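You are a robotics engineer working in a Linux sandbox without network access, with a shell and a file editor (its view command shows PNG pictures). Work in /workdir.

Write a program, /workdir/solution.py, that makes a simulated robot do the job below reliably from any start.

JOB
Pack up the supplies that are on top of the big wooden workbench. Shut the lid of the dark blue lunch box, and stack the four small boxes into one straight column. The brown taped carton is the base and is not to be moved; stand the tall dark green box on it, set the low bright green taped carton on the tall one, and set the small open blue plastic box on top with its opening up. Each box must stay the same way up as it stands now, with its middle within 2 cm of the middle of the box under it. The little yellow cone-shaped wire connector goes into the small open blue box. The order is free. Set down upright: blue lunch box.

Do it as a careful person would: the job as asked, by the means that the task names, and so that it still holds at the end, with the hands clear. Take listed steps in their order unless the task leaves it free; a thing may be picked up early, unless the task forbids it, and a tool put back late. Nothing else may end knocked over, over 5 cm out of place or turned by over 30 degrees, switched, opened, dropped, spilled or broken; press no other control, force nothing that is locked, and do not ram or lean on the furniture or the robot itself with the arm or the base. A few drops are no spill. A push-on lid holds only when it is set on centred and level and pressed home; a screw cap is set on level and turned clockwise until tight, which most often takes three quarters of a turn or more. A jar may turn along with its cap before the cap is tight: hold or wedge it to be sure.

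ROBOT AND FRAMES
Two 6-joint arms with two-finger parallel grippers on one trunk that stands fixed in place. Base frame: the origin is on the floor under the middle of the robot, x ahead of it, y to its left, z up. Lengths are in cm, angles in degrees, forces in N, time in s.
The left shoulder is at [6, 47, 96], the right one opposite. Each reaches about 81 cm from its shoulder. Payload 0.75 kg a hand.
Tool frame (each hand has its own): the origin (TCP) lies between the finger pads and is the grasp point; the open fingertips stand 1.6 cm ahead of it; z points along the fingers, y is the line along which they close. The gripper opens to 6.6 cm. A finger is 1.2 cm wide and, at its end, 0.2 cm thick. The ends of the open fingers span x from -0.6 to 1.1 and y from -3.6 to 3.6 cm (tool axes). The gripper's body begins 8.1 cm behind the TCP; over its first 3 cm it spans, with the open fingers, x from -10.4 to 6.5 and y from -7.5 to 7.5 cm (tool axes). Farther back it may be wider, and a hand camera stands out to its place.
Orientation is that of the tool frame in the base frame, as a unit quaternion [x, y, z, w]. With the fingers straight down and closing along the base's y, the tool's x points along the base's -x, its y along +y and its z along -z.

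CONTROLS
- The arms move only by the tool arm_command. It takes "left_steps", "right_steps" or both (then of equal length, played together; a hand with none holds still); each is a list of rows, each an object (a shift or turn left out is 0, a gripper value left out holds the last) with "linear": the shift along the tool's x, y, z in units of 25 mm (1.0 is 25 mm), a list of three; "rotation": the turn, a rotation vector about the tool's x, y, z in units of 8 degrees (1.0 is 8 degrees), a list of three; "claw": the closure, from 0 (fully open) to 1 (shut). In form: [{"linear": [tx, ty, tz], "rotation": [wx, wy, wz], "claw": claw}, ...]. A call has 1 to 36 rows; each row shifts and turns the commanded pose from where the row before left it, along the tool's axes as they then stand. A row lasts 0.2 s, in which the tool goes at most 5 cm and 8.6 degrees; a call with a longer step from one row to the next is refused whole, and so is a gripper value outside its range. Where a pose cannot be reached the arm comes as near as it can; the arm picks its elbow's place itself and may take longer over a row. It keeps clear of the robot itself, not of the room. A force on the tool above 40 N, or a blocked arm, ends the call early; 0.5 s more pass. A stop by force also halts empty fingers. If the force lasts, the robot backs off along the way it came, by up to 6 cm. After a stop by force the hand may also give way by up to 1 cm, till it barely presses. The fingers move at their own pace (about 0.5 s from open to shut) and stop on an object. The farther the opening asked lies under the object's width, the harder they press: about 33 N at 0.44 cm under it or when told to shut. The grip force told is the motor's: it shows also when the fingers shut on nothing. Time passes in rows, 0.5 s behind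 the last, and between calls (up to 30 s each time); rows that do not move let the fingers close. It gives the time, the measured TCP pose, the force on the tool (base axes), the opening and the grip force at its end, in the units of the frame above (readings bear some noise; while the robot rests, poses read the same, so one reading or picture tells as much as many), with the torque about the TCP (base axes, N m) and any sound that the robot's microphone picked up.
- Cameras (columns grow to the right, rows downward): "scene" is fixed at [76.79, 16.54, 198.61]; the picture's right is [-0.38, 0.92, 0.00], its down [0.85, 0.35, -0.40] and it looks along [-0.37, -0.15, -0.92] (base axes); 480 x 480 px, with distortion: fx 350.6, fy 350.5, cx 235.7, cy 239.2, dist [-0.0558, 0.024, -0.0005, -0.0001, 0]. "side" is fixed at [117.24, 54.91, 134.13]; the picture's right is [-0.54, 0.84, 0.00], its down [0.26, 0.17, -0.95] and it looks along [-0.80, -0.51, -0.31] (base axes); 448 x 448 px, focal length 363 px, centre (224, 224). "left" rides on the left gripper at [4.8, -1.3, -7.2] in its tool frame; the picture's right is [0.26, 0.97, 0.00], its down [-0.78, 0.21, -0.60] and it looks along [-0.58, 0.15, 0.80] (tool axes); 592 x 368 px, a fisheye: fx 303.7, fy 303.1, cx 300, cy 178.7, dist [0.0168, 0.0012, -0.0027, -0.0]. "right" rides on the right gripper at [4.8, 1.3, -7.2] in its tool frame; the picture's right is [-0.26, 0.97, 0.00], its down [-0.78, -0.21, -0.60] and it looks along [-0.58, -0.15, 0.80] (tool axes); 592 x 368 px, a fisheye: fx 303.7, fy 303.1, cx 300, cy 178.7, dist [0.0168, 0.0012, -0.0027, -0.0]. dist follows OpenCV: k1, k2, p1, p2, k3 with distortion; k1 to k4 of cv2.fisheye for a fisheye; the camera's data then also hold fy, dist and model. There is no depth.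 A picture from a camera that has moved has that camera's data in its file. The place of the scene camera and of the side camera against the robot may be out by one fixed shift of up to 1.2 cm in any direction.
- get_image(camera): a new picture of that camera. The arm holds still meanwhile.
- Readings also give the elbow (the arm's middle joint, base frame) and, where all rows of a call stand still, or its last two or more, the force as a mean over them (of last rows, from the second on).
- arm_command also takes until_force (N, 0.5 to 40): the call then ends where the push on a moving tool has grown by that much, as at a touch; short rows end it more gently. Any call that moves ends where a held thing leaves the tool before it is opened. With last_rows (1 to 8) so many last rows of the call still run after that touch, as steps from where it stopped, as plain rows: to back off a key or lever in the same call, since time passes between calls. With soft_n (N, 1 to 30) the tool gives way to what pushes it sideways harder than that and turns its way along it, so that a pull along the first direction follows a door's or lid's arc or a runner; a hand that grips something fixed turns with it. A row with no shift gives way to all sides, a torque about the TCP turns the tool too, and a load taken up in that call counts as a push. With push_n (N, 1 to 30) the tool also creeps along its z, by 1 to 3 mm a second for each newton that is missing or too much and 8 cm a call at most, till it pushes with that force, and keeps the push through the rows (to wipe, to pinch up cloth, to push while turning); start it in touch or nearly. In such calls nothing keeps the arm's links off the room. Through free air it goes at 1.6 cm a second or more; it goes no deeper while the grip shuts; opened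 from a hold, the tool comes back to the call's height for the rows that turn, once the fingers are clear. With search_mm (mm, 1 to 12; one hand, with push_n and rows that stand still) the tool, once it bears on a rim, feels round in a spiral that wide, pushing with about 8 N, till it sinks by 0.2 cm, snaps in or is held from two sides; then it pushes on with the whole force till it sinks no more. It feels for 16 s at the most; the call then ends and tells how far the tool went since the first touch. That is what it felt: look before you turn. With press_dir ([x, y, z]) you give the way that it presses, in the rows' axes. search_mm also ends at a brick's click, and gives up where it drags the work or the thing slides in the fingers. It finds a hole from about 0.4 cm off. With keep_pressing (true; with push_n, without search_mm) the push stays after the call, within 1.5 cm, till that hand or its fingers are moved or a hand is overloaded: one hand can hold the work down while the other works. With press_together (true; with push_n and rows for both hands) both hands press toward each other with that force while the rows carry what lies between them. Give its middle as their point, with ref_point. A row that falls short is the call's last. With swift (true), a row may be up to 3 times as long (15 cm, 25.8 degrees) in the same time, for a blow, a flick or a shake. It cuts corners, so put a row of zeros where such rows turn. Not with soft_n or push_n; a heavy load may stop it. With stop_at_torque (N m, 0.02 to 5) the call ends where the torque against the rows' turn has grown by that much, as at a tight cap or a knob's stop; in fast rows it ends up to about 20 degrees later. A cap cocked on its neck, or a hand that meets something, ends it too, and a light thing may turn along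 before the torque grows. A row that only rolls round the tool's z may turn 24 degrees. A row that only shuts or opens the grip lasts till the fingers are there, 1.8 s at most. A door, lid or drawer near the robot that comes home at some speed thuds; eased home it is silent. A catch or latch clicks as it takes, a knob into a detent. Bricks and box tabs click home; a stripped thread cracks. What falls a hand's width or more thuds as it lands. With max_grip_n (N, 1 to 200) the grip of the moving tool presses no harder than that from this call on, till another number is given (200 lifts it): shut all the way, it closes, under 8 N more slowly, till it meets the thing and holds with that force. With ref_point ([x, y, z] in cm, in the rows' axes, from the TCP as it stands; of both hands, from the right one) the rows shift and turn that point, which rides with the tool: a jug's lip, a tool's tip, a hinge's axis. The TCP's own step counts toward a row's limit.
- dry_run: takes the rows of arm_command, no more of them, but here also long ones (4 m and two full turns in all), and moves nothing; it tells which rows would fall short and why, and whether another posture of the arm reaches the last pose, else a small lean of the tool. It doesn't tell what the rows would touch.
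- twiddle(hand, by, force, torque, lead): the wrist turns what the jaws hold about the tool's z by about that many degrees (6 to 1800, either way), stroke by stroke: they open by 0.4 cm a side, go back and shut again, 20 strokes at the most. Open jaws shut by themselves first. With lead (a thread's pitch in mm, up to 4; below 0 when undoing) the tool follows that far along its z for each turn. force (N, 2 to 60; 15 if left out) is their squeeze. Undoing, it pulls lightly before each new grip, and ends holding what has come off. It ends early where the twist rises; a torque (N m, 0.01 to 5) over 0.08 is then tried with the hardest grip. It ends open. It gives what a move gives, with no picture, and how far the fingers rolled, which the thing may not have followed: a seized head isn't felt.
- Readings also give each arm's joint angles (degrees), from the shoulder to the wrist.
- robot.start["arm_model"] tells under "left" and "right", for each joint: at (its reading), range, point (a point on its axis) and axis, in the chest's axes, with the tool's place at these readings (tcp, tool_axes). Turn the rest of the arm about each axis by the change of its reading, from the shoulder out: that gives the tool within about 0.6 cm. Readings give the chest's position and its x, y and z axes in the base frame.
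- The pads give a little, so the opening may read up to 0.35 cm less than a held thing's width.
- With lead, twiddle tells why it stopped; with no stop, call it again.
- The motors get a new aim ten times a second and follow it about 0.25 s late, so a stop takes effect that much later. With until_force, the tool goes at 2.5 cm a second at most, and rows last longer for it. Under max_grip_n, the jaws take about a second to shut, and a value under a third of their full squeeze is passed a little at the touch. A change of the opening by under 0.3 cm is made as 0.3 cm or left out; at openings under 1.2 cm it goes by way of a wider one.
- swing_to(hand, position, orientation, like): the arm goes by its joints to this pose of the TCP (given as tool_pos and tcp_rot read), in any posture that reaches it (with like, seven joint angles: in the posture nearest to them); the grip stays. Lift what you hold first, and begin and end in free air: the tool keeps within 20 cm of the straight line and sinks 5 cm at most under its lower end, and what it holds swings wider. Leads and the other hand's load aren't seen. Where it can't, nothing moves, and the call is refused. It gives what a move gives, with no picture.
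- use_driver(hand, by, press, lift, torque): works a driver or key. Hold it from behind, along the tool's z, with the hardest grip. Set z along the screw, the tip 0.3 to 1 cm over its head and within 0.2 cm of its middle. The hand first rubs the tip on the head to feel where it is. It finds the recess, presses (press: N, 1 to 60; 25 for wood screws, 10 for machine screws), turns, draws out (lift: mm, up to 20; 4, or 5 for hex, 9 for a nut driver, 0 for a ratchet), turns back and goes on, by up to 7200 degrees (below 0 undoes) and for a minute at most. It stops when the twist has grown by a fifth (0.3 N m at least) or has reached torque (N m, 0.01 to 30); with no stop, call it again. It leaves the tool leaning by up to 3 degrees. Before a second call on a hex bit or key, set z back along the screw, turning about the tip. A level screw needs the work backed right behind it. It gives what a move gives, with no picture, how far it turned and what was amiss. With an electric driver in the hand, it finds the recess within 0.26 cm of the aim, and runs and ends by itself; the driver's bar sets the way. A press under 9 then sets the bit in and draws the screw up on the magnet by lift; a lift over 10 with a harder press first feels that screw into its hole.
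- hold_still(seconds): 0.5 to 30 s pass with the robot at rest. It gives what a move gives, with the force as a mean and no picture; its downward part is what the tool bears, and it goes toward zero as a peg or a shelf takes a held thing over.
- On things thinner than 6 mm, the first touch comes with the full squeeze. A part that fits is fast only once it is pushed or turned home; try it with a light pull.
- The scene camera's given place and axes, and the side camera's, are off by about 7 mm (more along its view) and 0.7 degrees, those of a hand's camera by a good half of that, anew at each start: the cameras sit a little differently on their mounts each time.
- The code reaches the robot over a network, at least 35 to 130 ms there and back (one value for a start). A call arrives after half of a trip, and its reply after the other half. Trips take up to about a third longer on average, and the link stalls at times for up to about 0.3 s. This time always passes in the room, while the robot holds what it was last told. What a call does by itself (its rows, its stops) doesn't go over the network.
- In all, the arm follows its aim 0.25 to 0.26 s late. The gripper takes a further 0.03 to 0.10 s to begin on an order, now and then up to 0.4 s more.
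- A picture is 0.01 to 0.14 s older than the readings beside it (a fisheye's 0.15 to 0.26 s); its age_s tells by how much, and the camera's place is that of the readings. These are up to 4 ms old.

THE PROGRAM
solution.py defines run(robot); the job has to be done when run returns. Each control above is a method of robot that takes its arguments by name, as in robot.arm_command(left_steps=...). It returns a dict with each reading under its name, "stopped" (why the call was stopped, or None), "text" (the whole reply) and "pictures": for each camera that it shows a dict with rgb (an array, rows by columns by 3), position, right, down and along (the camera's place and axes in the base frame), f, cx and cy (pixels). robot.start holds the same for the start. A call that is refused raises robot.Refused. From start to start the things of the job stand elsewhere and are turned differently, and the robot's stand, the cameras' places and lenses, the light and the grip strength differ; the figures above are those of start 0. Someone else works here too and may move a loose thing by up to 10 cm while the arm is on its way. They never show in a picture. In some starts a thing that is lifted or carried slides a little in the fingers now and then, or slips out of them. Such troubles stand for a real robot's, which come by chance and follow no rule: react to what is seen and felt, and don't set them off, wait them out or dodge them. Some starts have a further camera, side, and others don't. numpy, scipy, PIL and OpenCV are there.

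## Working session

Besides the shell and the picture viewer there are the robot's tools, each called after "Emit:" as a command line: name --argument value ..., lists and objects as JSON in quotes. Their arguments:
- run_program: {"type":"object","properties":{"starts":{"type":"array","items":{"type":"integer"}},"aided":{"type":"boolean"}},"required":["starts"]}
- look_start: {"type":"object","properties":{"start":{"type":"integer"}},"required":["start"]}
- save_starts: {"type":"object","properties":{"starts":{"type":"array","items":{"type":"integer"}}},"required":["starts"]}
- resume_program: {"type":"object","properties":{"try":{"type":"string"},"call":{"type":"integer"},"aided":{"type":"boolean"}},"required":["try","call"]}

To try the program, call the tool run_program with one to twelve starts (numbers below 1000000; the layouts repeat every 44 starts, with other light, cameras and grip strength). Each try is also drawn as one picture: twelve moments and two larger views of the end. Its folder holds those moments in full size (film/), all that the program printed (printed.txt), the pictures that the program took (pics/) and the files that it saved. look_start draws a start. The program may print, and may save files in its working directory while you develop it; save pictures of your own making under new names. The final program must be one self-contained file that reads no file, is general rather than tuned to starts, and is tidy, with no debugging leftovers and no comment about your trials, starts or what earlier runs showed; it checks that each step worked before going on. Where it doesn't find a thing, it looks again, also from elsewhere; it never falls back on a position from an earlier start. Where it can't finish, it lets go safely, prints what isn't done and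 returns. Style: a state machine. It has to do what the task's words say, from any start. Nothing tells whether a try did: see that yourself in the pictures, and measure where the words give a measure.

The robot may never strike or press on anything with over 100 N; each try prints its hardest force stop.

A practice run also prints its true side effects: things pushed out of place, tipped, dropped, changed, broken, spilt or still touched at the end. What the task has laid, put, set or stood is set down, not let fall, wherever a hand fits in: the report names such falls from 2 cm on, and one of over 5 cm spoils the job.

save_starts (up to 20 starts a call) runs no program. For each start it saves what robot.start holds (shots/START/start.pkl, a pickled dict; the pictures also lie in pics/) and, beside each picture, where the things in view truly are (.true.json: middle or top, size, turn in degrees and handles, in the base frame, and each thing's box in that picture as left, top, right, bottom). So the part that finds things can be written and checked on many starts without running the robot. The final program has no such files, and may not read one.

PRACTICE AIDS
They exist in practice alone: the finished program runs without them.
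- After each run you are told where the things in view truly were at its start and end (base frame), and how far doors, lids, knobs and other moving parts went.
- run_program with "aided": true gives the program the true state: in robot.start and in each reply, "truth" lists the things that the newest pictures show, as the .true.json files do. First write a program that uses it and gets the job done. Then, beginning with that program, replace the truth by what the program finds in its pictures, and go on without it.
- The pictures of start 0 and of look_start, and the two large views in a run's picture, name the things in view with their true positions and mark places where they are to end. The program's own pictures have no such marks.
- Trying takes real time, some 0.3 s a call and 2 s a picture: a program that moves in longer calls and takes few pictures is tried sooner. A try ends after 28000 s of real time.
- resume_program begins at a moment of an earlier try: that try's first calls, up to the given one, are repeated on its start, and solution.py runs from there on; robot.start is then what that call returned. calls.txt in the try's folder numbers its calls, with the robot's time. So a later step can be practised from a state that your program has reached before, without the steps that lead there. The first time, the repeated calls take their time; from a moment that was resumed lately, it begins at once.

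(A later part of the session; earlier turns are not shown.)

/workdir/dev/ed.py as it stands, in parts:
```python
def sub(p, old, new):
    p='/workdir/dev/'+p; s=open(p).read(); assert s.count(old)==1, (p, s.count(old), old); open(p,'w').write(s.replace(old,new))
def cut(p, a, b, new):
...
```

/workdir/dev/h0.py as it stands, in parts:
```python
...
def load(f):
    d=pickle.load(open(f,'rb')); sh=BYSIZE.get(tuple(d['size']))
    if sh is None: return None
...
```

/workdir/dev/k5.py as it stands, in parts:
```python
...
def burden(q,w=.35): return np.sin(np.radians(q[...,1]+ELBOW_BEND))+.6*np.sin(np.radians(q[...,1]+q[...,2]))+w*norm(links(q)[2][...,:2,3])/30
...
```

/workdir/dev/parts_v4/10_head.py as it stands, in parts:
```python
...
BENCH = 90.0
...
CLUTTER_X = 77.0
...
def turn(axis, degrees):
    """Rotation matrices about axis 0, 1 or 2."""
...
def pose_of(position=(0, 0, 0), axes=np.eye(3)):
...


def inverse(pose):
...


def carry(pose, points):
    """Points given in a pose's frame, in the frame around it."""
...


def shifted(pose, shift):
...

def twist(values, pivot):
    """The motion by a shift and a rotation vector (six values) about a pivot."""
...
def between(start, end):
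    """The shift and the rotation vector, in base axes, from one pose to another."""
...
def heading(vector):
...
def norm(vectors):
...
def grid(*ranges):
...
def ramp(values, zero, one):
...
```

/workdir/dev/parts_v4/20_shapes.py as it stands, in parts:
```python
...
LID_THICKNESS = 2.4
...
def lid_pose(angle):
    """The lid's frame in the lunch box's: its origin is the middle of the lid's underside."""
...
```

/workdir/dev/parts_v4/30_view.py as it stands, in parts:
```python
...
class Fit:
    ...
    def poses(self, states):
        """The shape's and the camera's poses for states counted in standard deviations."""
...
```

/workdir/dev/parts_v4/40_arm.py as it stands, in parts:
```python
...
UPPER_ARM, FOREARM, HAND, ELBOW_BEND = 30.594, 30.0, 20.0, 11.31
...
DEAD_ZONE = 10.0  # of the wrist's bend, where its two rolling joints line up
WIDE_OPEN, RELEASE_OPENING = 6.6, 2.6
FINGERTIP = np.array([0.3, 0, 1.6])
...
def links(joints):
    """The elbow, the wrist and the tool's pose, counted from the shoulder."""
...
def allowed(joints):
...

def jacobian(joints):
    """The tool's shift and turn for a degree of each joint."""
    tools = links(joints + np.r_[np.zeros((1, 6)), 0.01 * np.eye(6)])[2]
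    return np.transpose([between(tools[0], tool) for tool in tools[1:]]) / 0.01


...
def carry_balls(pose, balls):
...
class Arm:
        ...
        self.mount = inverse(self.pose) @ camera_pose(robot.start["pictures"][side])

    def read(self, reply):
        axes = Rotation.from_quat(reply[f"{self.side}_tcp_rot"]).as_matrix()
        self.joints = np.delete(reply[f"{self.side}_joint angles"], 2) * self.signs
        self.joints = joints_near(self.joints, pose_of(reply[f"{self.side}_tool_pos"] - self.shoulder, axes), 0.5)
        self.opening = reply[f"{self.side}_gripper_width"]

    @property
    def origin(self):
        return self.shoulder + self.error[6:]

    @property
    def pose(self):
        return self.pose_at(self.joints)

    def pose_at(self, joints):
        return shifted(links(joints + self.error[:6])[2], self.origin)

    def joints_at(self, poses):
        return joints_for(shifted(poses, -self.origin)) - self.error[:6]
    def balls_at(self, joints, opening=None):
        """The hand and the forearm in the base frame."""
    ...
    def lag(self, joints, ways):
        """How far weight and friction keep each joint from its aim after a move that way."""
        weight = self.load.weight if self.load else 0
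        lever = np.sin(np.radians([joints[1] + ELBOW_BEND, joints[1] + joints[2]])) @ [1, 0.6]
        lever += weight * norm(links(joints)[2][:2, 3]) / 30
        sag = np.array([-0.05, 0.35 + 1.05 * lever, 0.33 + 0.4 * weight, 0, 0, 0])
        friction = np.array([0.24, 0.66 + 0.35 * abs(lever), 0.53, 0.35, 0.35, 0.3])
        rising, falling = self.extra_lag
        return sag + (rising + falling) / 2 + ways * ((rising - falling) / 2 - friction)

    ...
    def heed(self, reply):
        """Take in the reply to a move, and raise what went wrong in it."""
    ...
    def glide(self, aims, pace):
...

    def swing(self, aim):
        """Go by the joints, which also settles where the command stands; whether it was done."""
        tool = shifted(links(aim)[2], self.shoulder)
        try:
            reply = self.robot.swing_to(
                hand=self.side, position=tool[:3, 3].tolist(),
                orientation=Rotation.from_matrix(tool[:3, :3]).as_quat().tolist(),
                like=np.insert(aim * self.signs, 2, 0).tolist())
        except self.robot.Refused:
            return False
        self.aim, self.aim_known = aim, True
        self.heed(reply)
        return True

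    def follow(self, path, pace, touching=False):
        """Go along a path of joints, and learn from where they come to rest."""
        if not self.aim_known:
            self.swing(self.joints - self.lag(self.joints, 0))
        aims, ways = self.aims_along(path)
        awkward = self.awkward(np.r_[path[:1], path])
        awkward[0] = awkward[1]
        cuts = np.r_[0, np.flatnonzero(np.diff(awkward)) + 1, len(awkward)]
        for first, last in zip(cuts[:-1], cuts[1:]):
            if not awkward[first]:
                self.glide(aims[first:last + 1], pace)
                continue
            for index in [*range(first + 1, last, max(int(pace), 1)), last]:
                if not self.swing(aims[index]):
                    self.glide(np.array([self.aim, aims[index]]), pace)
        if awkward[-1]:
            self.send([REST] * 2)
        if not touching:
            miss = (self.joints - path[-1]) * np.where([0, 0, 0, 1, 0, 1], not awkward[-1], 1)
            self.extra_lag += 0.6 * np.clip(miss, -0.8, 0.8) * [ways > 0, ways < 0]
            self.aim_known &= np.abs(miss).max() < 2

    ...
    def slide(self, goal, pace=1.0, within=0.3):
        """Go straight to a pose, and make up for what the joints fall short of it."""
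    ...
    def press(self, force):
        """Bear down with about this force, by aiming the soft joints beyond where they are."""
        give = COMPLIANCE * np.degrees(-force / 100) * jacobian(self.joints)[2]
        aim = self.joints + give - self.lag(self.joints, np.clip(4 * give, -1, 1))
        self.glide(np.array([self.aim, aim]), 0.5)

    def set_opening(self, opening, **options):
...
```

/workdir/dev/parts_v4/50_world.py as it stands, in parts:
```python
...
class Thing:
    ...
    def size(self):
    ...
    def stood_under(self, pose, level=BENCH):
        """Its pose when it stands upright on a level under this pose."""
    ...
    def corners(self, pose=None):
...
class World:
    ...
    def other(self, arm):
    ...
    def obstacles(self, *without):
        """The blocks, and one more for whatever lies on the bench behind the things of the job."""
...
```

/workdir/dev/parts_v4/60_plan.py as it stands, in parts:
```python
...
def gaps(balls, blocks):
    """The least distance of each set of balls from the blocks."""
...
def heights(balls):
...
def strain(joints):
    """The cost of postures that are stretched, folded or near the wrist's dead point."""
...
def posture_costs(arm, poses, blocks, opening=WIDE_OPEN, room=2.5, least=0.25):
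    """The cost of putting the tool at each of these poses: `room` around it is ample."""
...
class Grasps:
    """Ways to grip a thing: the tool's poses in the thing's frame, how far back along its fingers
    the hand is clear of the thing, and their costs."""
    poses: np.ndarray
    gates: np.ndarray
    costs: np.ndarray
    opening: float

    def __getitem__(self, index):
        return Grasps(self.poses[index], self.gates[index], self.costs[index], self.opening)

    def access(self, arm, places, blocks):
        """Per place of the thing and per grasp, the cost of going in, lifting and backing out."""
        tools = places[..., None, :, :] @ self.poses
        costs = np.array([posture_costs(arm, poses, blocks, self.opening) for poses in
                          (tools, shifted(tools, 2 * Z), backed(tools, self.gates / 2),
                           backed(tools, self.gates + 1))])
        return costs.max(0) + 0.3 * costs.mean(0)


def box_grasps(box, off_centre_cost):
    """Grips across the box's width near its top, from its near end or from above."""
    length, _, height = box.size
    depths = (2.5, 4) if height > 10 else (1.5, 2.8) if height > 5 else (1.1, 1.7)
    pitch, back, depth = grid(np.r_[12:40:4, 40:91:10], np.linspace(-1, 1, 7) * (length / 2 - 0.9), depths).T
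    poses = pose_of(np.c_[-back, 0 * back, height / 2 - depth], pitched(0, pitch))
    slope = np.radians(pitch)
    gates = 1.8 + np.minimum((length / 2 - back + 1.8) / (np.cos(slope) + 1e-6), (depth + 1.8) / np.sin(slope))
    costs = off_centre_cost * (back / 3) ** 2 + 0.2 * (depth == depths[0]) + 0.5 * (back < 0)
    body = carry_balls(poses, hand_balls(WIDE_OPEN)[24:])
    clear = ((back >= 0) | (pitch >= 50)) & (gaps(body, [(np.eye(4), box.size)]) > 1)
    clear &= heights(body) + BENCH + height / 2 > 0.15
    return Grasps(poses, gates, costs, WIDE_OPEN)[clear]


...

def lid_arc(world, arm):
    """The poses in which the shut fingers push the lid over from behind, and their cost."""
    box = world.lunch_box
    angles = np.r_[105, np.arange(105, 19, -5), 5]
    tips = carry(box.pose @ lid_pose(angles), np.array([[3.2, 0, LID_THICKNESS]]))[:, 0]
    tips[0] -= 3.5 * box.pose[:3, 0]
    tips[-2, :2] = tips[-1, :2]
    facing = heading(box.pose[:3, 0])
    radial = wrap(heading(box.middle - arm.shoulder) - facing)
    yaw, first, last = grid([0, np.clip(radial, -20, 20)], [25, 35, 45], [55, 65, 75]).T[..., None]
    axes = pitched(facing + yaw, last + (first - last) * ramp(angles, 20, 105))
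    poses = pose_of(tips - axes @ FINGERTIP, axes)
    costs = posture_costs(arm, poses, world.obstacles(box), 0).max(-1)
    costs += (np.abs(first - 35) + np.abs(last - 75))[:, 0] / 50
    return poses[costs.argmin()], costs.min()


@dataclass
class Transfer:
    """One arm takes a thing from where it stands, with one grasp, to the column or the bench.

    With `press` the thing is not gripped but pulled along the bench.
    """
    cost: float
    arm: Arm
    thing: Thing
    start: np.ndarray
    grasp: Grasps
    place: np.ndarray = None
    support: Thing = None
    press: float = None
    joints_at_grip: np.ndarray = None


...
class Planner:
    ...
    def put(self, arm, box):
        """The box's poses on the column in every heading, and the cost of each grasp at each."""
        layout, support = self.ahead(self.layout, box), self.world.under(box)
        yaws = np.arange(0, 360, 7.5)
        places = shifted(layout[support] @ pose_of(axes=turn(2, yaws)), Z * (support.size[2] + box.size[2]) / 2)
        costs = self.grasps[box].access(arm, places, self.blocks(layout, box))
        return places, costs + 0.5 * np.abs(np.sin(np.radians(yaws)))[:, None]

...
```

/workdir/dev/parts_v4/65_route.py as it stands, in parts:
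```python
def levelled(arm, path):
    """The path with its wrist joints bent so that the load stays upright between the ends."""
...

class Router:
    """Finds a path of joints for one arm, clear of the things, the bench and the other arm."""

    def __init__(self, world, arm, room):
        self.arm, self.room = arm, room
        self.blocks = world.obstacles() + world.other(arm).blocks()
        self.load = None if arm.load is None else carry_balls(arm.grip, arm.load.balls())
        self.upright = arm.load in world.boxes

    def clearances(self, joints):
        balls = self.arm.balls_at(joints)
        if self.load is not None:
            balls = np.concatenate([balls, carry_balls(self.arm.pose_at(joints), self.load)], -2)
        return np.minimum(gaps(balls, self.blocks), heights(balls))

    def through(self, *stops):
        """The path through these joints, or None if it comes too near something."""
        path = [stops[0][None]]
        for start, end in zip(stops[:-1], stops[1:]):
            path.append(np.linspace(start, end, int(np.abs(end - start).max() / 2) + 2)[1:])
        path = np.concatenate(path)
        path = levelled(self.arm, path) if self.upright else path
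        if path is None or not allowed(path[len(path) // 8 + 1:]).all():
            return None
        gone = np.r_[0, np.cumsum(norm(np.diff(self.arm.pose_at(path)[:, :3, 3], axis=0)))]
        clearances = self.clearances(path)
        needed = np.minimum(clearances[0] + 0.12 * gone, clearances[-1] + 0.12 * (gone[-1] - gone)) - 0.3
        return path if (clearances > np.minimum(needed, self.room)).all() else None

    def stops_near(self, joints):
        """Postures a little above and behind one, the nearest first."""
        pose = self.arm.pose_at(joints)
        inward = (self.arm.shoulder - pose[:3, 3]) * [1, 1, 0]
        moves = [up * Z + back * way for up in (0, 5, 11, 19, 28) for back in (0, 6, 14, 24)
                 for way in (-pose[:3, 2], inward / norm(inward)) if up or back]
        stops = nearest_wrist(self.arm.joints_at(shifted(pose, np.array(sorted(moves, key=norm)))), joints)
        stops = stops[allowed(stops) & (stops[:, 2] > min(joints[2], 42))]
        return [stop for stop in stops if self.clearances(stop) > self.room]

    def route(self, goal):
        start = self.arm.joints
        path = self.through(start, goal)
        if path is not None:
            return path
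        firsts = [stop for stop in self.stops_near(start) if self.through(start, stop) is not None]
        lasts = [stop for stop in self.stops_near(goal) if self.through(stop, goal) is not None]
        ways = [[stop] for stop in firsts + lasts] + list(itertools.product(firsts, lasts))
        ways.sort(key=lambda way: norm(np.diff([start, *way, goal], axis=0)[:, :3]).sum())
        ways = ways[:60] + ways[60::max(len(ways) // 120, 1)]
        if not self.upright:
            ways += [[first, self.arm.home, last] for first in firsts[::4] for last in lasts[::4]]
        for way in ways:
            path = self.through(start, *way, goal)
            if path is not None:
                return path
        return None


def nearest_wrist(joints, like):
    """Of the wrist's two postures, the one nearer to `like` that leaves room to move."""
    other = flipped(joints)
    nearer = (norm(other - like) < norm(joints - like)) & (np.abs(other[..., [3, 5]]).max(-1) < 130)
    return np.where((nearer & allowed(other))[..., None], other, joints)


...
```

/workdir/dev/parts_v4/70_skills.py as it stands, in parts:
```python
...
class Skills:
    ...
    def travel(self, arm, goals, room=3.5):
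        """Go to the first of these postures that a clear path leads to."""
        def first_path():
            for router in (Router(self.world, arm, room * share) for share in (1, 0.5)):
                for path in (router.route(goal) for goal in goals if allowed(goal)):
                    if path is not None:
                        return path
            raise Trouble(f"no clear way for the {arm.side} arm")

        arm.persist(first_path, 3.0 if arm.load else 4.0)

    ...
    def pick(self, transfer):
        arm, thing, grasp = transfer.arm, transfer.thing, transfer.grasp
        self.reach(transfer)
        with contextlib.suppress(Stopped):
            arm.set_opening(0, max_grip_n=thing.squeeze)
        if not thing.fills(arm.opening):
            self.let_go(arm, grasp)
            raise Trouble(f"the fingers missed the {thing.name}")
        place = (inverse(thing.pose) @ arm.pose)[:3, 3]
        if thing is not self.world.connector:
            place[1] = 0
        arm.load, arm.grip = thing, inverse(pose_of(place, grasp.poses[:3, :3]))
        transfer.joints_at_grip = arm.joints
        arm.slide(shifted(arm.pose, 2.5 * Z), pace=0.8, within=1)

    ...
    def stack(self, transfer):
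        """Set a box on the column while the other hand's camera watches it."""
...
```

```bash
cd /workdir/dev; cat > /tmp/p1.py <<'EOF'
import sys; sys.path.insert(0,'/workdir/dev')
from ed import *
A='parts/40_arm.py'
sub(A,'''WIDE_OPEN, RELEASE''','''STRENGTH = 2.2  # the greatest burden that a shoulder can raise
WIDE_OPEN, RELEASE''')
sub(A,'''def jacobian(joints):''','''def burden(joints, weight):
    """What the arm and a load in kg weigh about the shoulder; a level upper arm alone gives 1."""
    upper, lower = np.sin(np.radians([joints[..., 1] + ELBOW_BEND, joints[..., 1] + joints[..., 2]]))
    return upper + 0.6 * lower + weight * norm(links(joints)[2][..., :2, 3]) / 30


def jacobian(joints):''')
sub(A,'''        lever = np.sin(np.radians([joints[1] + ELBOW_BEND, joints[1] + joints[2]])) @ [1, 0.6]
        lever += weight * norm(links(joints)[2][:2, 3]) / 30
''','''        lever = burden(joints, weight)
''')
sub(A,'''        aim = self.joints + give - self.lag(self.joints, np.clip(4 * give, -1, 1))
        self.glide(np.array([self.aim, aim]), 0.5)
''','''        self.swing(self.joints + give - self.lag(self.joints, np.clip(4 * give, -1, 1)))
''')
sub(A,'''    def swing(self, aim):
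        """Go by the joints, which also settles where the command stands; whether it was done."""
''','''    def swing(self, aim, pace=0.5):
        """Go by the joints, which also settles where the command stands; by rows if that is refused."""
''')
sub(A,'''        except self.robot.Refused:
            return False
        self.aim, self.aim_known = aim, True
        self.heed(reply)
        return True
''','''        except self.robot.Refused:
            return self.glide(np.array([self.aim, aim]), pace)
        self.aim, self.aim_known = aim, True
        self.heed(reply)
''')
sub(A,'''                if not self.swing(aims[index]):
                    self.glide(np.array([self.aim, aims[index]]), pace)
''','''                self.swing(aims[index], pace)
''')
P='parts/60_plan.py'
sub(P,'''    the hand is clear of the thing, and their costs."""''','''    the hand is clear of the thing, and their costs; the opening, and the weight to be borne."""''')
sub(P,'''    opening: float

    def __getitem__(self, index):
        return Grasps(self.poses[index], self.gates[index], self.costs[index], self.opening)
''','''    opening: float
    weight: float = 0.0

    def __getitem__(self, index):
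        return Grasps(self.poses[index], self.gates[index], self.costs[index], self.opening, self.weight)

    def overload(self, arm, places):
        """Per place of the thing and per grasp, from 0 to 1 as the shoulder nears its limit."""
        joints = arm.joints_at(places[..., None, :, :] @ self.poses)
        return np.nan_to_num(ramp(burden(joints, self.weight), STRENGTH - 0.12, STRENGTH))
''')
sub(P,'''        return costs.max(0) + 0.3 * costs.mean(0)
''','''        return costs.max(0) + 0.3 * costs.mean(0) + 1.2 * self.overload(arm, places)
''')
sub(P,"return Grasps(poses, gates, costs, WIDE_OPEN)[clear]","return Grasps(poses, gates, costs, WIDE_OPEN, box.weight)[clear]")
sub(P,'''        costs = self.grasps[box].access(arm, places, self.blocks(layout, box))
        return places''','''        grasps = self.grasps[box]
        costs = grasps.access(arm, places, self.blocks(layout, box)) + 6 * grasps.overload(arm, places) ** 6
        return places''')
sub(P,'''    tips = carry(box.pose @ lid_pose(angles), np.array([[3.2, 0, LID_THICKNESS]]))[:, 0]
''','''    touches = np.outer(3.2 + 2 * ramp(angles, 70, 20), X) + LID_THICKNESS * Z
    tips = carry(box.pose @ lid_pose(angles), touches[:, None])[:, 0]
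''')
sub(P,'''class Transfer:
''','''class Transfer:
''')
sub(P,'''def lid_arc(world, arm):''','''def easing_shift(world, arm, box):
    """The shift along the bench that brings a gripped box near enough for the shoulder to lift it."""
    slant, length = grid(np.arange(-60, 61, 15), np.arange(0, 8.1, 0.5)).T
    shifts = turn(2, heading(arm.shoulder - box.middle) + slant) @ X * length[:, None]
    tools, blocks = shifted(arm.pose, shifts), world.obstacles(box)
    lanes = shifted(box.pose, np.multiply.outer([0.3, 0.6, 1], shifts))
    free = gaps(carry_balls(lanes, box.balls()), blocks).min(0) >= min(gaps(box.balls_at(box.pose), blocks), 1.2)
    free &= box.corners(lanes[-1])[..., 0].min(-1) > world.front
    excess = np.maximum(burden(arm.joints_at(tools), box.weight) - STRENGTH + 0.04, 0)
    costs = 150 * excess + 0.3 * length + 0.3 * posture_costs(arm, tools, blocks, arm.opening)
    return shifts[np.where(free & np.isfinite(costs), costs, np.inf).argmin()]


def lid_arc(world, arm):''')
sub(P,'''    free = gaps(carry_balls(lanes, box.balls()), blocks).min(0) >= min(gaps(box.balls_at(box.pose), blocks), 1.2)
    free &= box.corners(lanes[-1])[..., 0].min(-1) > world.front
''','''    gap = gaps(carry_balls(lanes, box.balls()), blocks).min(0)
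    free = (gap >= min(gap[0], 1.2)) & (box.corners(lanes[-1])[..., 0].min(-1) > world.front)
''')
R='parts/65_route.py'
cut(R,'class Router:','def nearest_wrist','''class Router:
    """Finds a path of joints for one arm, clear of the things, the bench and the other arm."""

    CARRYING_HEIGHTS = 3.5, 8, 11, 19

    def __init__(self, world, arm, room):
        self.arm, self.room, self.front = arm, room, world.front
        self.blocks = world.obstacles() + world.other(arm).blocks()
        self.load = None if arm.load is None else carry_balls(arm.grip, arm.load.balls())
        self.upright = arm.load in world.boxes

    def clearances(self, joints):
        balls = self.arm.balls_at(joints)
        if self.load is None:
            return np.minimum(gaps(balls, self.blocks), heights(balls))
        balls = np.concatenate([balls, carry_balls(self.arm.pose_at(joints), self.load)], -2)
        return np.minimum(gaps(balls, self.blocks), 1.8 * heights(balls))

    def through(self, *stops):
        """The path through these joints, or None if it comes too near something or asks too much."""
        path = [stops[0][None]]
        for start, end in zip(stops[:-1], stops[1:]):
            path.append(np.linspace(start, end, int(np.abs(end - start).max() / 2) + 2)[1:])
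        path = np.concatenate(path)
        path = levelled(self.arm, path) if self.upright else path
        if path is None or not allowed(path[len(path) // 8 + 1:]).all():
            return None
        burdens = burden(path, self.arm.weight)
        if burdens.max() > max(STRENGTH, burdens[0], burdens[-1]):
            return None
        gone = np.r_[0, np.cumsum(norm(np.diff(self.arm.pose_at(path)[:, :3, 3], axis=0)))]
        clearances = self.clearances(path)
        needed = np.minimum(clearances[0] + 0.12 * gone, clearances[-1] + 0.12 * (gone[-1] - gone)) - 0.3
        return path if (clearances > np.minimum(needed, self.room)).all() else None

    def low_ways(self, start, goal):
        """Stops that keep the load low over the bench and raise it late, the safest first."""
        arm, floor = self.arm, BENCH + self.arm.load.size[2] / 2
        first, last = arm.pose_at(np.array([start, goal])) @ arm.grip
        spots = grid(np.arange(self.front + 3, CLUTTER_X - 5, 3.5), np.arange(-49, 50, 3.5))
        spots = np.r_[[first[:2, 3], last[:2, 3]], spots]
        spot, share = grid(np.arange(len(spots)), [0, 0.5, 1]).T
        turned = twist(np.outer(share, between(first, last) * [0, 0, 0, 1, 1, 1]), first[:3, 3]) @ first
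        like = np.where([[True], [False], [False]], start, (start + np.outer(share, goal - start))[:, None])
        least, ways = min(self.room, *self.clearances(np.array([start, goal]))), []
        for height in self.CARRYING_HEIGHTS:
            feet = pose_of(np.c_[spots[spot.astype(int)], np.full(len(spot), floor + height)], turned[:, :3, :3])
            loads = np.stack(np.broadcast_arrays(
                first, shifted(first, max(floor + height - first[2, 3], 0) * Z), feet,
                shifted(feet, max(last[2, 3] - floor - height, 0) * Z), last), 1)
            stops = nearest_wrist(arm.joints_at(loads[:, 1:-1] @ inverse(arm.grip)), like)
            costs = self.risks(loads[..., :3, 3] - floor * Z) + strain(stops).sum(-1)
            costs += np.abs(np.diff(stops, axis=1, append=np.broadcast_to(goal, (len(spot), 1, 6)))).max(-1).sum(-1) / 50
            best = np.argsort(costs)[:np.isfinite(costs).sum()]
            best = best[self.clearances(stops[best]).min(-1) > least - 0.3][:40]
            ways += zip(costs[best], stops[best])
        return [stops for _, stops in sorted(ways, key=lambda way: way[0])]

    def risks(self, corners):
        """The harm if the load were to fall, summed along straight ways from corner to corner."""
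        x, _, fall = np.moveaxis(np.linspace(corners[:, :-1], corners[:, 1:], 6), -1, 0)
        harm = 0.05 + ramp(fall, 3, 14) + 2 * ramp(x - self.front - 0.3 * fall, 3, -1)
        return (harm.mean(0) * norm(np.diff(corners, axis=1))).sum(-1)

    def stops_near(self, joints):
        """Postures a little above and behind one, the nearest first."""
        pose = self.arm.pose_at(joints)
        inward = (self.arm.shoulder - pose[:3, 3]) * [1, 1, 0]
        moves = [up * Z + back * way for up in (0, 5, 11, 19, 28) for back in (0, 6, 14, 24)
                 for way in (-pose[:3, 2], inward / norm(inward)) if up or back]
        stops = nearest_wrist(self.arm.joints_at(shifted(pose, np.array(sorted(moves, key=norm)))), joints)
        stops = stops[allowed(stops) & (stops[:, 2] > min(joints[2], 42))]
        return [stop for stop in stops if self.clearances(stop) > self.room]

    def ways(self, start, goal):
        """Lists of stops between two postures, in the order in which to try them."""
        if self.load is not None:
            yield from self.low_ways(start, goal)
        yield []
        firsts = [stop for stop in self.stops_near(start) if self.through(start, stop) is not None]
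        lasts = [stop for stop in self.stops_near(goal) if self.through(stop, goal) is not None]
        ways = [[stop] for stop in firsts + lasts] + list(itertools.product(firsts, lasts))
        ways.sort(key=lambda way: norm(np.diff([start, *way, goal], axis=0)[:, :3]).sum())
        yield from ways[:60] + ways[60::max(len(ways) // 120, 1)]
        if not self.upright:
            yield from ([first, self.arm.home, last] for first in firsts[::4] for last in lasts[::4])

    def route(self, goal):
        paths = (self.through(self.arm.joints, *way, goal) for way in self.ways(self.arm.joints, goal))
        return next((path for path in paths if path is not None), None)


''')
sub(A,'''    def pose_at(self, joints):''','''    @property
    def weight(self):
        return self.load.weight if self.load else 0

    def pose_at(self, joints):''')
sub(A,'''        weight = self.load.weight if self.load else 0
        lever = burden(joints, weight)
''','''        lever = burden(joints, self.weight)
''')
sub(A,"0.33 + 0.4 * weight,","0.33 + 0.4 * self.weight,")
S='parts/70_skills.py'
sub(S,"3.0 if arm.load else 4.0","2.0 if arm.load else 4.0")
sub(S,'''        arm.load, arm.grip = thing, inverse(pose_of(place, grasp.poses[:3, :3]))
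        transfer.joints_at_grip = arm.joints
''','''        arm.grip = inverse(pose_of(place, grasp.poses[:3, :3]))
        if burden(arm.joints, thing.weight) > STRENGTH - 0.02:
            with contextlib.suppress(Trouble):
                arm.slide(shifted(arm.pose, easing_shift(self.world, arm, thing) - 0.2 * Z), within=1)
            transfer.start = thing.stood_under(arm.pose @ arm.grip)
        arm.load, transfer.joints_at_grip = thing, arm.joints
''')
EOF
python3 /tmp/p1.py; ./mk.sh; python3 c3.py 0 44 > p2.txt; cat p2.txt | cut -c1-260
```

```text
2229 ../solution.py
 0 L0.1 Wl p70 tip1.7 c4.9 | Tr p12 u1.1 q115>68 c0.6 | Bl p32 u0.0 q57>63@[50  0]+0 | Br p28 u3.6 q71>51 c3.6 | Ol p24 u0.0 q116>92@[47  9]-90 | Or p12 u3.9 q70>57 c1.4 7s
 1 L0.1 Tr p12 u0.0 q58>79 c1.5 | Bl p28 u2.4 q120>61 c3.0 | Wl p40 tip1.7 c5.1 | Ol p24 u1.3 q120>63 c0.3 13s
 2 L0.1 Ol p40 u0.0 q94>123@[48 42]-45 | Wl p70 tip1.7 c4.3 | Tr p16 u0.0 q90>70 c0.4 | Bl p28 u0.0 q84>61 c1.8 | Ol p24 u1.3 q131>62 c0.2 19s
 3 L0.1 Wl p90 tip1.7 c4.0 | Tr p12 u0.0 q81>71 c0.0 | Bl p28 u2.4 q79>44 c4.0 | Ol p12 u3.9 q126>57 c1.4 1s
 4 L0.1 Wl p40 tip3.2 c9.7 | Tr p16 u1.1 q66>98 c1.0 | Bl p32 u0.0 q60>64@[51  6]+15 | Br p28 u0.0 q54>78 c1.4 | Ol p28 u0.0 q94>65@[51  6]+15 | Or p24 u1.3 q60>75 c0.1 21s
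 5 L0.3 Ol p40 u0.0 q90>99@[57 45]+45 | Wl p70 tip1.7 c4.5 | PULL press2.8 yaw-60 c6.9 Bl p30 u2.0 q54>63@[69 16]+0 | PULL press0.0 yaw-22 c1.8 Bl p55 u3.7 q50>63@[69 23]+0 | Tr p12 u3.4 q67>61 c5.2 | Bl p32 u0.0 q71>58 c1.9 | Ol p24 u1.3 q106>61 c0.2 46s
 6 L0.2 Wl p70 tip1.7 c4.6 | Tr p20 u0.0 q125>73 c0.0 | Br p28 u1.2 q48>56 c2.1 | Ol p28 u0.0 q111>78@[47  0]-90 | Or p24 u1.3 q82>61 c0.4 7s
 7 L0.1 Wl p70 tip1.7 c4.6 | Tr p12 u1.1 q95>71 c0.3 | Bl p28 u3.6 q112>46 c4.6 | Ol p12 u3.9 q130>53 c1.8 1s
 8 L0.1 Wl p40 tip2.2 c7.2 | Tr p16 u0.0 q106>67 c0.3 | Bl p28 u1.2 q92>57 c1.9 | Ol p12 u1.3 q111>62 c0.5 17s
 9 L0.1 Ol p24 u0.0 q98>122@[53 39]-45 | Wl p70 tip1.7 c4.2 | Tr p20 u3.4 q89>62 c2.4 | Bl p28 u3.6 q107>43 c5.4 | Ol p12 u3.9 q129>50 c2.1 13s
10 L0.3 Ol p40 u0.0 q83>97@[62 45]-30 | Wl p90 tip1.7 c4.9 | Tr p12 u3.4 q94>66 c3.4 | Bl p28 u3.6 q94>47 c4.4 | Ol p12 u3.9 q115>54 c1.6 7s
11 L0.3 Wl p90 tip1.7 c3.7 | Tr p12 u1.1 q88>56@[56 -6]-15 | Tl p12 u1.1 q51>66 c2.3 | Bl p32 u2.4 q93>62 c3.2 | Ol p24 u1.3 q124>63 c0.3 12s
12 L0.3 Wl p80 tip2.2 c6.0 | Tr p12 u3.4 q62>69 c3.4 | Bl p28 u3.6 q106>46 c4.7 | Ol p12 u3.9 q119>53 c1.8 3s
13 L0.1 Wl p90 tip1.7 c4.3 | Tr p12 u3.4 q81>68 c2.2 | Bl p32 u2.4 q88>53 c4.2 | Ol p12 u1.3 q119>59 c0.6 3s
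14 L0.1 Wl p70 tip1.7 c4.6 | Tr p12 u2.2 q79>69 c1.1 | Bl p32 u0.0 q100>88@[46  6]-90 | Br p28 u3.6 q74>46 c4.1 | Ol p28 u0.0 q121>89@[46  6]-90 | Or p12 u3.9 q80>53 c1.8 8s
15 L0.2 Wl p40 tip1.7 c4.5 | Tr p28 u0.0 q86>67 c0.0 | Bl p32 u0.0 q66>89@[46  6]-90 | Br p28 u1.2 q69>59 c1.4 | Ol p40 u0.0 q127>65@[46 -3]-90 | Or p16 u1.3 q90>59 c0.5 12s
16 L0.2 Wl p40 tip1.7 c4.7 | Tr p12 u2.2 q119>66 c1.3 | Bl p28 u1.2 q54>56@[56  6]+15 | Br p28 u3.6 q56>42 c5.2 | Ol p24 u1.3 q127>57@[56  6]+15 | Or p12 u3.9 q64>50 c2.2 5s
17 L0.2 Tr p12 u0.0 q99>70 c0.1 | Bl p60 u2.4 q82>59@[49  3]-90 | Wl p70 tip1.7 c4.9 | Br p28 u1.2 q67>52 c2.0 | Ol p24 u0.0 q114>62@[52  0]+0 | Or p12 u2.6 q71>62 c0.7 16s
18 L0.1 Wl p80 tip1.7 c4.3 | Tl p12 u0.0 q74>72 c0.2 | Bl p80 u2.4 q53>104@[49 42]-45 | Bl p28 u0.0 q128>57 c1.6 | Ol p16 u1.3 q130>62 c0.4 5s
19 L0.2 Wl p60 tip3.2 c10.2 | Tr p12 u1.1 q116>70 c0.4 | Br p28 u3.6 q40>54 c5.4 | Ol p28 u0.0 q90>74@[48  0]-90 | Or p12 u3.9 q86>59 c1.2 22s
20 L0.1 Wl p70 tip1.7 c5.3 | Bl p60 u1.2 q47>86@[57 24]+0 | Tr p12 u1.1 q72>70 c0.4 | Bl p28 u0.0 q106>58 c1.8 | Ol p16 u1.3 q121>62 c0.3 17s
21 L0.2 Wl p50 tip1.7 c9.6 | Tr p20 u0.0 q83>75 c0.0 | Br p28 u1.2 q57>59 c1.5 | Ol p24 u0.0 q113>61@[52  0]+0 | Or p16 u1.3 q66>60 c0.4 18s
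22 L0.2 Wl p40 tip2.2 c5.9 | Tr p12 u2.2 q69>70 c2.2 | Bl p32 u0.0 q90>59@[54 12]+30 | Br p28 u3.6 q50>47 c4.5 | Ol p24 u0.0 q108>69@[54  9]+15 | Or p12 u3.9 q55>54 c1.8 5s
23 L0.2 Ol p40 u0.0 q64>65@[51 18]+45 | Wl p90 tip2.2 c4.9 | Tr p20 u2.2 q112>65 c1.0 | Br p28 u3.6 q35>47 c7.1 | Or p12 u3.9 q54>55 c1.8 18s
24 L0.2 Wl p90 tip1.7 c3.6 | Tr p24 u0.0 q80>66 c0.0 | Bl p28 u3.6 q108>68 c7.2 | Ol p32 u0.0 q133>61 c0.8 28s
25 L0.2 Wl p70 tip1.7 c4.3 | Tr p12 u2.2 q67>71 c1.5 | Bl p32 u0.0 q108>62 c1.7 | Ol p32 u1.3 q138>58 c1.0 2s
26 L0.1 Wl p80 tip1.7 c4.3 | Tr p12 u2.2 q76>67 c1.6 | Bl p28 u3.6 q85>39 c6.6 | Ol p12 u3.9 q124>48 c2.7 1s
27 L0.1 Tr p12 u0.0 q102>86 c0.0 | Bl p28 u0.0 q98>58 c1.9 | Wl p40 tip1.7 c4.6 | Ol p20 u1.3 q136>61 c1.0 2s
28 L0.1 Wl p90 tip1.7 c3.5 | Bl p60 u-2.4 q41>74@[54 18]+0 | Tr p12 u0.0 q108>67 c0.2 | Bl p28 u0.0 q102>58 c1.7 | Ol p20 u1.3 q129>62 c0.4 19s
29 L0.2 Wl p70 tip1.7 c4.3 | Bl p70 u-3.6 q53>88@[51 30]+0 | Tr p12 u1.1 q55>67@[51  0]+0 | Tl p16 u1.1 q65>79 c0.6 | Bl p32 u0.0 q124>61 c1.3 | Ol p36 u1.3 q134>64 c0.9 23s
30 L0.2 Wl p90 tip1.7 c3.5 | Tr p16 u1.1 q69>71@[50  0]+90 | Tl p12 u1.1 q73>67 c0.8 | Bl p28 u3.6 q113>50 c3.7 | Ol p50 u0.0 q124>73@[48  6]-90 | Ol p12 u3.9 q95>56 c1.4 7s
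31 L0.2 Wl p70 tip1.7 c4.2 | Tr p12 u0.0 q112>69 c0.2 | Bl p32 u0.0 q70>62@[52  6]+15 | Br p28 u1.2 q56>56 c1.8 | Ol p28 u0.0 q120>73@[52  9]+15 | Or p12 u2.6 q56>65 c0.8 8s
32 L0.2 Wl p80 tip1.7 c4.3 | Tr p16 u0.0 q90>61 c0.3 | Bl p36 u0.0 q112>66@[50  6]+15 | Br p28 u0.0 q58>61 c1.6 | Ol p28 u0.0 q114>68@[50  6]+15 | Or p24 u1.3 q64>62 c0.2 9s
33 L0.1 Tr p12 u0.0 q89>73 c0.4 | Bl p28 u3.6 q98>43 c5.3 | Wl p40 tip1.7 c4.9 | Ol p12 u3.9 q133>51 c2.1 3s
34 L0.2 Wl p90 tip1.7 c4.3 | Tr p16 u1.1 q85>64@[52  0]+90 | Tl p12 u2.2 q68>66 c2.2 | Bl p28 u3.6 q108>41 c5.5 | Ol p12 u3.9 q129>49 c2.4 3s
35 L0.2 Ol p50 u0.0 q74>70@[49 18]+45 | Tr p12 u0.0 q79>72 c0.3 | Br p28 u1.2 q58>50 c2.1 | Wl p50 tip1.7 c5.5 | Or p12 u2.6 q54>61 c1.0 21s
36 L0.1 Wl p90 tip2.2 c4.8 | PULL press0.0 yaw-30 c2.4 Bl p40 u3.3 q85>95@[60 16]+0 | Tr p12 u1.1 q74>71 c0.5 | Bl p28 u1.2 q95>49 c3.1 | Ol p12 u2.6 q121>60 c0.8 17s
37 L0.2 Wl p70 tip4.2 c11.7 | Tr p12 u2.2 q87>69 c1.1 | Bl p32 u1.2 q76>50@[57  6]+15 | Br p28 u3.6 q52>46 c4.5 | Ol p24 u1.3 q97>54@[57  6]+15 | Or p12 u3.9 q61>53 c1.8 9s
38 L0.2 Wl p90 tip2.2 c6.2 | Tl p12 u1.1 q51>70 c1.9 | Bl p28 u0.0 q105>60 c1.6 | Ol p24 u1.3 q106>62 c0.3 1s
39 L0.2 Wl p70 tip1.7 c4.3 | Tr p12 u0.0 q86>87 c0.0 | Bl p28 u1.2 q53>59@[50  3]+15 | Br p32 u0.0 q66>59 c1.2 | Ol p32 u0.0 q126>66@[50  6]+15 | Or p24 u1.3 q64>64 c0.1 11s
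40 L0.2 Wl p90 tip1.7 c3.9 | Tr p24 u0.0 q75>64 c0.1 | Bl p32 u1.2 q69>52@[55  0]+0 | Br p28 u1.2 q55>50 c2.0 | Ol p24 u0.0 q115>57@[55  6]+15 | Or p12 u2.6 q61>61 c0.8 6s
41 L0.3 Tr p12 u1.1 q53>53@[57  0]+0 | Ol p28 u0.0 q115>116@[57 39]+15 | Wl p40 tip1.7 c5.0 | PULL press0.0 yaw-22 c5.3 Bl p65 u4.0 q44>58@[68 24]+0 | PULL press0.0 yaw0 c1.9 Bl p65 u3.9 q54>47@[71 27]-30 | Ol p28 u0.0 q116>104@[57 45]+45 | Tl p12 u1.1 q53>82 
42 L0.2 Wl p60 tip1.7 c4.9 | Tr p16 u1.1 q67>71@[50  0]+90 | Tl p12 u0.0 q70>72 c0.5 | Bl p28 u1.2 q111>54 c1.8 | Ol p20 u2.6 q136>58 c1.1 4s
43 L0.1 Wl p90 tip1.7 c4.2 | Tr p12 u1.1 q53>72 c2.2 | Bl p28 u1.2 q88>54 c2.0 | Ol p12 u1.3 q124>59 c0.6 2s
```

```bash
cd /workdir/runs; for d in 0{17,23,29,31}_*; do awk -v d=$d '/^== (left|right) /{cur=$0} /watch off/{ if(cur!=""){ sub(/ gate.*/,"",cur); match($0,/tilt .*/); t=substr($0,RSTART); match($0,/lean [0-9.]*/); print d, cur, substr($0,RSTART,RLENGTH), t; cur=""} }' $d/log.txt; done | grep -v "\[-*0\. \|\[ *-*0\. " | awk '{$2="";print}' | sort -k3,3 -k1,1 | cut -c1-130
```

```text
023_start36  left bright green carton pitch 28 [-1.2 0. 0.9] lean 0.4 tilt 0
023_start41  left bright green carton pitch 28 [-3.6 0. 0.9] lean 4.4 tilt 5
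029_start19  right bright green carton pitch 28 [-3.6 0. 0.9] lean 1.0 tilt 1
029_start29  left bright green carton pitch 32 [-1.2 0. 0.9] lean 0.9 tilt 1
029_start4  right bright green carton pitch 28 [-1.2 0. 0.9] lean 0.8 tilt 1
029_start4  right bright green carton pitch 40 [-1.2 0. 0.9] lean 0.2 tilt 0
029_start49  left bright green carton pitch 28 [-2.4 0. 0.9] lean 0.7 tilt 1
029_start85  left bright green carton pitch 40 [-3.6 0. 0.9] lean 2.0 tilt 2
031_start11  left bright green carton pitch 36 [-2.4 0. 0.9] lean 1.3 tilt 0
031_start13  left bright green carton pitch 28 [-2.4 0. 0.9] lean 0.9 tilt 1
031_start6  right bright green carton pitch 28 [-2.4 0. 0.9] lean 7.2 tilt 8
031_start8  left bright green carton pitch 28 [-1.2 0. 0.9] lean 2.3 tilt 1
031_start9  left bright green carton pitch 28 [-3.6 0. 0.9] lean 0.8 tilt 1
023_start20  left open blue box pitch 16 [-1.28 0. 2. ] lean 0.5 tilt 0
023_start20  left open blue box pitch 16 [-1.28 0. 2. ] lean 0.7 tilt 1
023_start36  left open blue box pitch 12 [-2.57 0. 2. ] lean 0.8 tilt 0
029_start11  left open blue box pitch 24 [-1.28 0. 0.7 ] lean 0.3 tilt 0
029_start19  right open blue box pitch 12 [-3.85 0. 2. ] lean 1.1 tilt 1
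029_start4  right open blue box pitch 24 [-1.28 0. 0.7 ] lean 1.1 tilt 1
029_start49  left open blue box pitch 24 [-1.28 0. 0.7 ] lean 1.9 tilt 2
031_start11  left open blue box pitch 24 [-1.28 0. 0.7 ] lean 2.1 tilt 2
031_start13  left open blue box pitch 12 [-2.57 0. 2. ] lean 0.5 tilt 1
031_start6  right open blue box pitch 16 [-1.28 0. 2. ] lean 0.4 tilt 0
031_start8  left open blue box pitch 12 [-1.28 0. 2. ] lean 0.2 tilt 1
031_start9  left open blue box pitch 12 [-3.85 0. 2. ] lean 0.7 tilt 1
023_start20  right tall dark green box pitch 12 [-1.12 0. 3.5 ] lean 0.7 tilt 0
023_start20  right tall dark green box pitch 20 [-1.12 0. 3.5 ] lean 2.4 tilt 2
023_start36  right tall dark green box pitch 16 [-1.12 0. 3.5 ] lean 2.6 tilt 3
023_start41  left tall dark green box pitch 12 [-2.23 0. 3.5 ] lean 4.0 tilt 4
023_start5  right tall dark green box pitch 12 [-1.12 0. 3.5 ] lean 2.4 tilt 1
023_start5  right tall dark green box pitch 12 [-1.12 0. 3.5 ] lean 26.8 tilt 2
029_start11  right tall dark green box pitch 12 [-2.23 0. 3.5 ] lean 1.5 tilt 2
029_start29  right tall dark green box pitch 12 [-3.35 0. 3.5 ] lean 1.4 tilt 1
029_start49  right tall dark green box pitch 12 [-3.35 0. 3.5 ] lean 0.6 tilt 0
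029_start85  left tall dark green box pitch 12 [-2.23 0. 3.5 ] lean 5.5 tilt 6
031_start1  right tall dark green box pitch 16 [-1.12 0. 3.5 ] lean 1.9 tilt 4
031_start11  right tall dark green box pitch 12 [-2.23 0. 3.5 ] lean 3.2 tilt 3
031_start13  right tall dark green box pitch 12 [-1.12 0. 3.5 ] lean 1.1 tilt 0
031_start9  right tall dark green box pitch 12 [-1.12 0. 3.5 ] lean 1.4 tilt 1
```

```bash
cd /workdir/runs; for d in 0{17,23,29,31}_*; do echo -n "$d "; grep -m1 "survey wire connector" $d/log.txt | sed 's/.*\]), \(.*\)) truth.*yaw \(.*\) tilt.*/\1 \2/' | awk '{e=($1-$2+450+360)%180-90; printf "est %s true %s err %d", $1,$2,e}'; grep -m1 -B6 "'max_grip_n': 10.*" <(grep -v " w 0.0[0-9]* " $d/log.txt) | grep -o "rel \[.*\] truth\| w [12]\.[0-9]*" | tail -2 | tr '\n' ' '; echo; done; sed -n 1,60p 031_start1/log.txt | grep -i "connector\|=====" | cut -c1-200;  grep -n "=====\|connector" 031_start1/log.txt | grep -v "PLAN\|RECOVER\|ALIGN" | cut -c1-150 | head -40
```

```text
017_start0 est -60 true 125.0 err -5rel [-1.55 -0.27  5.5 ] truth  w 1.28 
017_start26 est -62 true -13.0 err -49rel [-3.69  2.12  3.95] truth  w 1.33 
017_start28 est -59 true 126.0 err -5rel [-0.75 -0.16  5.53] truth  w 1.29 
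017_start7 est -54 true -75.0 err 21rel [-1.46 -0.35  5.64] truth  w 1.27 
023_start20 est -4 true -85.0 err 81rel [-1.67 -0.02  5.58] truth  w 2.32 
023_start36 est -60 true 96.0 err 24rel [ 0.3  -0.17  5.81] truth  w 1.29 
023_start41 est 60 true -103.0 err -17 w 1.26 
023_start5 est 60 true 49.0 err 11rel [-4.2  -0.08  4.03] truth  w 1.29 
029_start11 est -58 true -81.0 err 23rel [-0.38 -0.01  5.46] truth  w 1.15 
029_start19 est -2 true -14.0 err 12 w 1.26 
029_start29 est 60 true 65.0 err -5rel [-1.64  0.59  5.17] truth  w 1.28 
029_start4 est 62 true 21.0 err 41 w 1.26 
029_start49 est 60 true 49.0 err 11rel [-1.43  0.91  5.46] truth  w 1.34 
029_start85 est 62 true -103.0 err -15rel [-2.9   3.17  4.04] truth  w 1.39 
031_start1 est 69 true 71.0 err -2
031_start11 est -58 true -81.0 err 23rel [-0.33 -0.1   5.59] truth  w 1.15 
031_start12 est -1 true -174.0 err -7rel [-0.48  0.18  5.61] truth  w 1.24 
031_start13 est 61 true 48.0 err 13rel [-0.4   0.03  5.77] truth  w 1.19 
031_start2 est -59 true -78.0 err 19rel [-0.83 -1.42  5.59] truth  w 2.28 
031_start6 est -58 true 176.0 err -54rel [-1.66 -0.13  5.42] truth  w 1.61 
031_start8 est -61 true -86.0 err 25rel [-2.67  0.03  5.04] truth  w 1.28 
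031_start9 est -63 true -47.0 err -16rel [-1.54 -0.54  5.53] truth  w 1.23 
===== SURVEY cpu 0
    survey wire connector (array([63.76, 21.53, 91.2 ]), 69) truth [65.2, 20.6, 91.2] yaw 71.0 tilt 0
===== PLAN cpu 4
===== ALIGN cpu 4
===== PLAN cpu 5
===== LID cpu 5
1:===== SURVEY cpu 0
19:    survey wire connector (array([63.76, 21.53, 91.2 ]), 69) truth [65.2, 20.6, 91.2] yaw 71.0 tilt 0
41:===== LID cpu 5
68:===== SURVEY cpu 7
77:    survey wire connector (array([63.76, 21.53, 91.2 ]), 69) truth [65.2, 20.6, 91.2] yaw 71.0 tilt 0
80:===== PICK cpu 9
120:===== STACK cpu 10
187:===== SURVEY cpu 11
194:    survey wire connector (array([63.76, 21.53, 91.2 ]), 69) truth [65.2, 20.6, 91.2] yaw 71.0 tilt 0
196:===== SEARCH cpu 15
219:===== PICK cpu 20
260:===== STACK cpu 22
333:===== SURVEY cpu 23
340:    survey wire connector (array([63.76, 21.53, 91.2 ]), 69) truth [65.2, 20.6, 91.2] yaw 71.0 tilt 0
362:===== PICK cpu 37
403:===== STACK cpu 38
465:===== SURVEY cpu 46
481:    survey wire connector (array([63.76, 21.53, 91.2 ]), 69) truth [65.2, 20.6, 91.2] yaw 71.0 tilt 0
483:===== SEARCH cpu 50
488:===== PICK cpu 54
507:===== SURVEY cpu 57
514:    survey wire connector (array([63.76, 21.53, 91.2 ]), 69) truth [65.2, 20.6, 91.2] yaw 71.0 tilt 0
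535:===== PICK cpu 65
563:===== STACK cpu 70
570:===== SURVEY cpu 71
577:    survey wire connector (array([63.76, 21.53, 91.2 ]), 69) truth [65.2, 20.6, 91.2] yaw 71.0 tilt 0
579:===== SEARCH cpu 73
658:===== SURVEY cpu 76
665:    survey wire connector (array([63.76, 21.53, 91.2 ]), 69) truth [65.2, 20.6, 91.2] yaw 71.0 tilt 0
667:===== SEARCH cpu 81
745:===== SURVEY cpu 88
752:    survey wire connector (array([63.76, 21.53, 91.2 ]), 69) truth [65.2, 20.6, 91.2] yaw 71.0 tilt 0
754:===== SEARCH cpu 93
832:===== FINISH cpu 97
```

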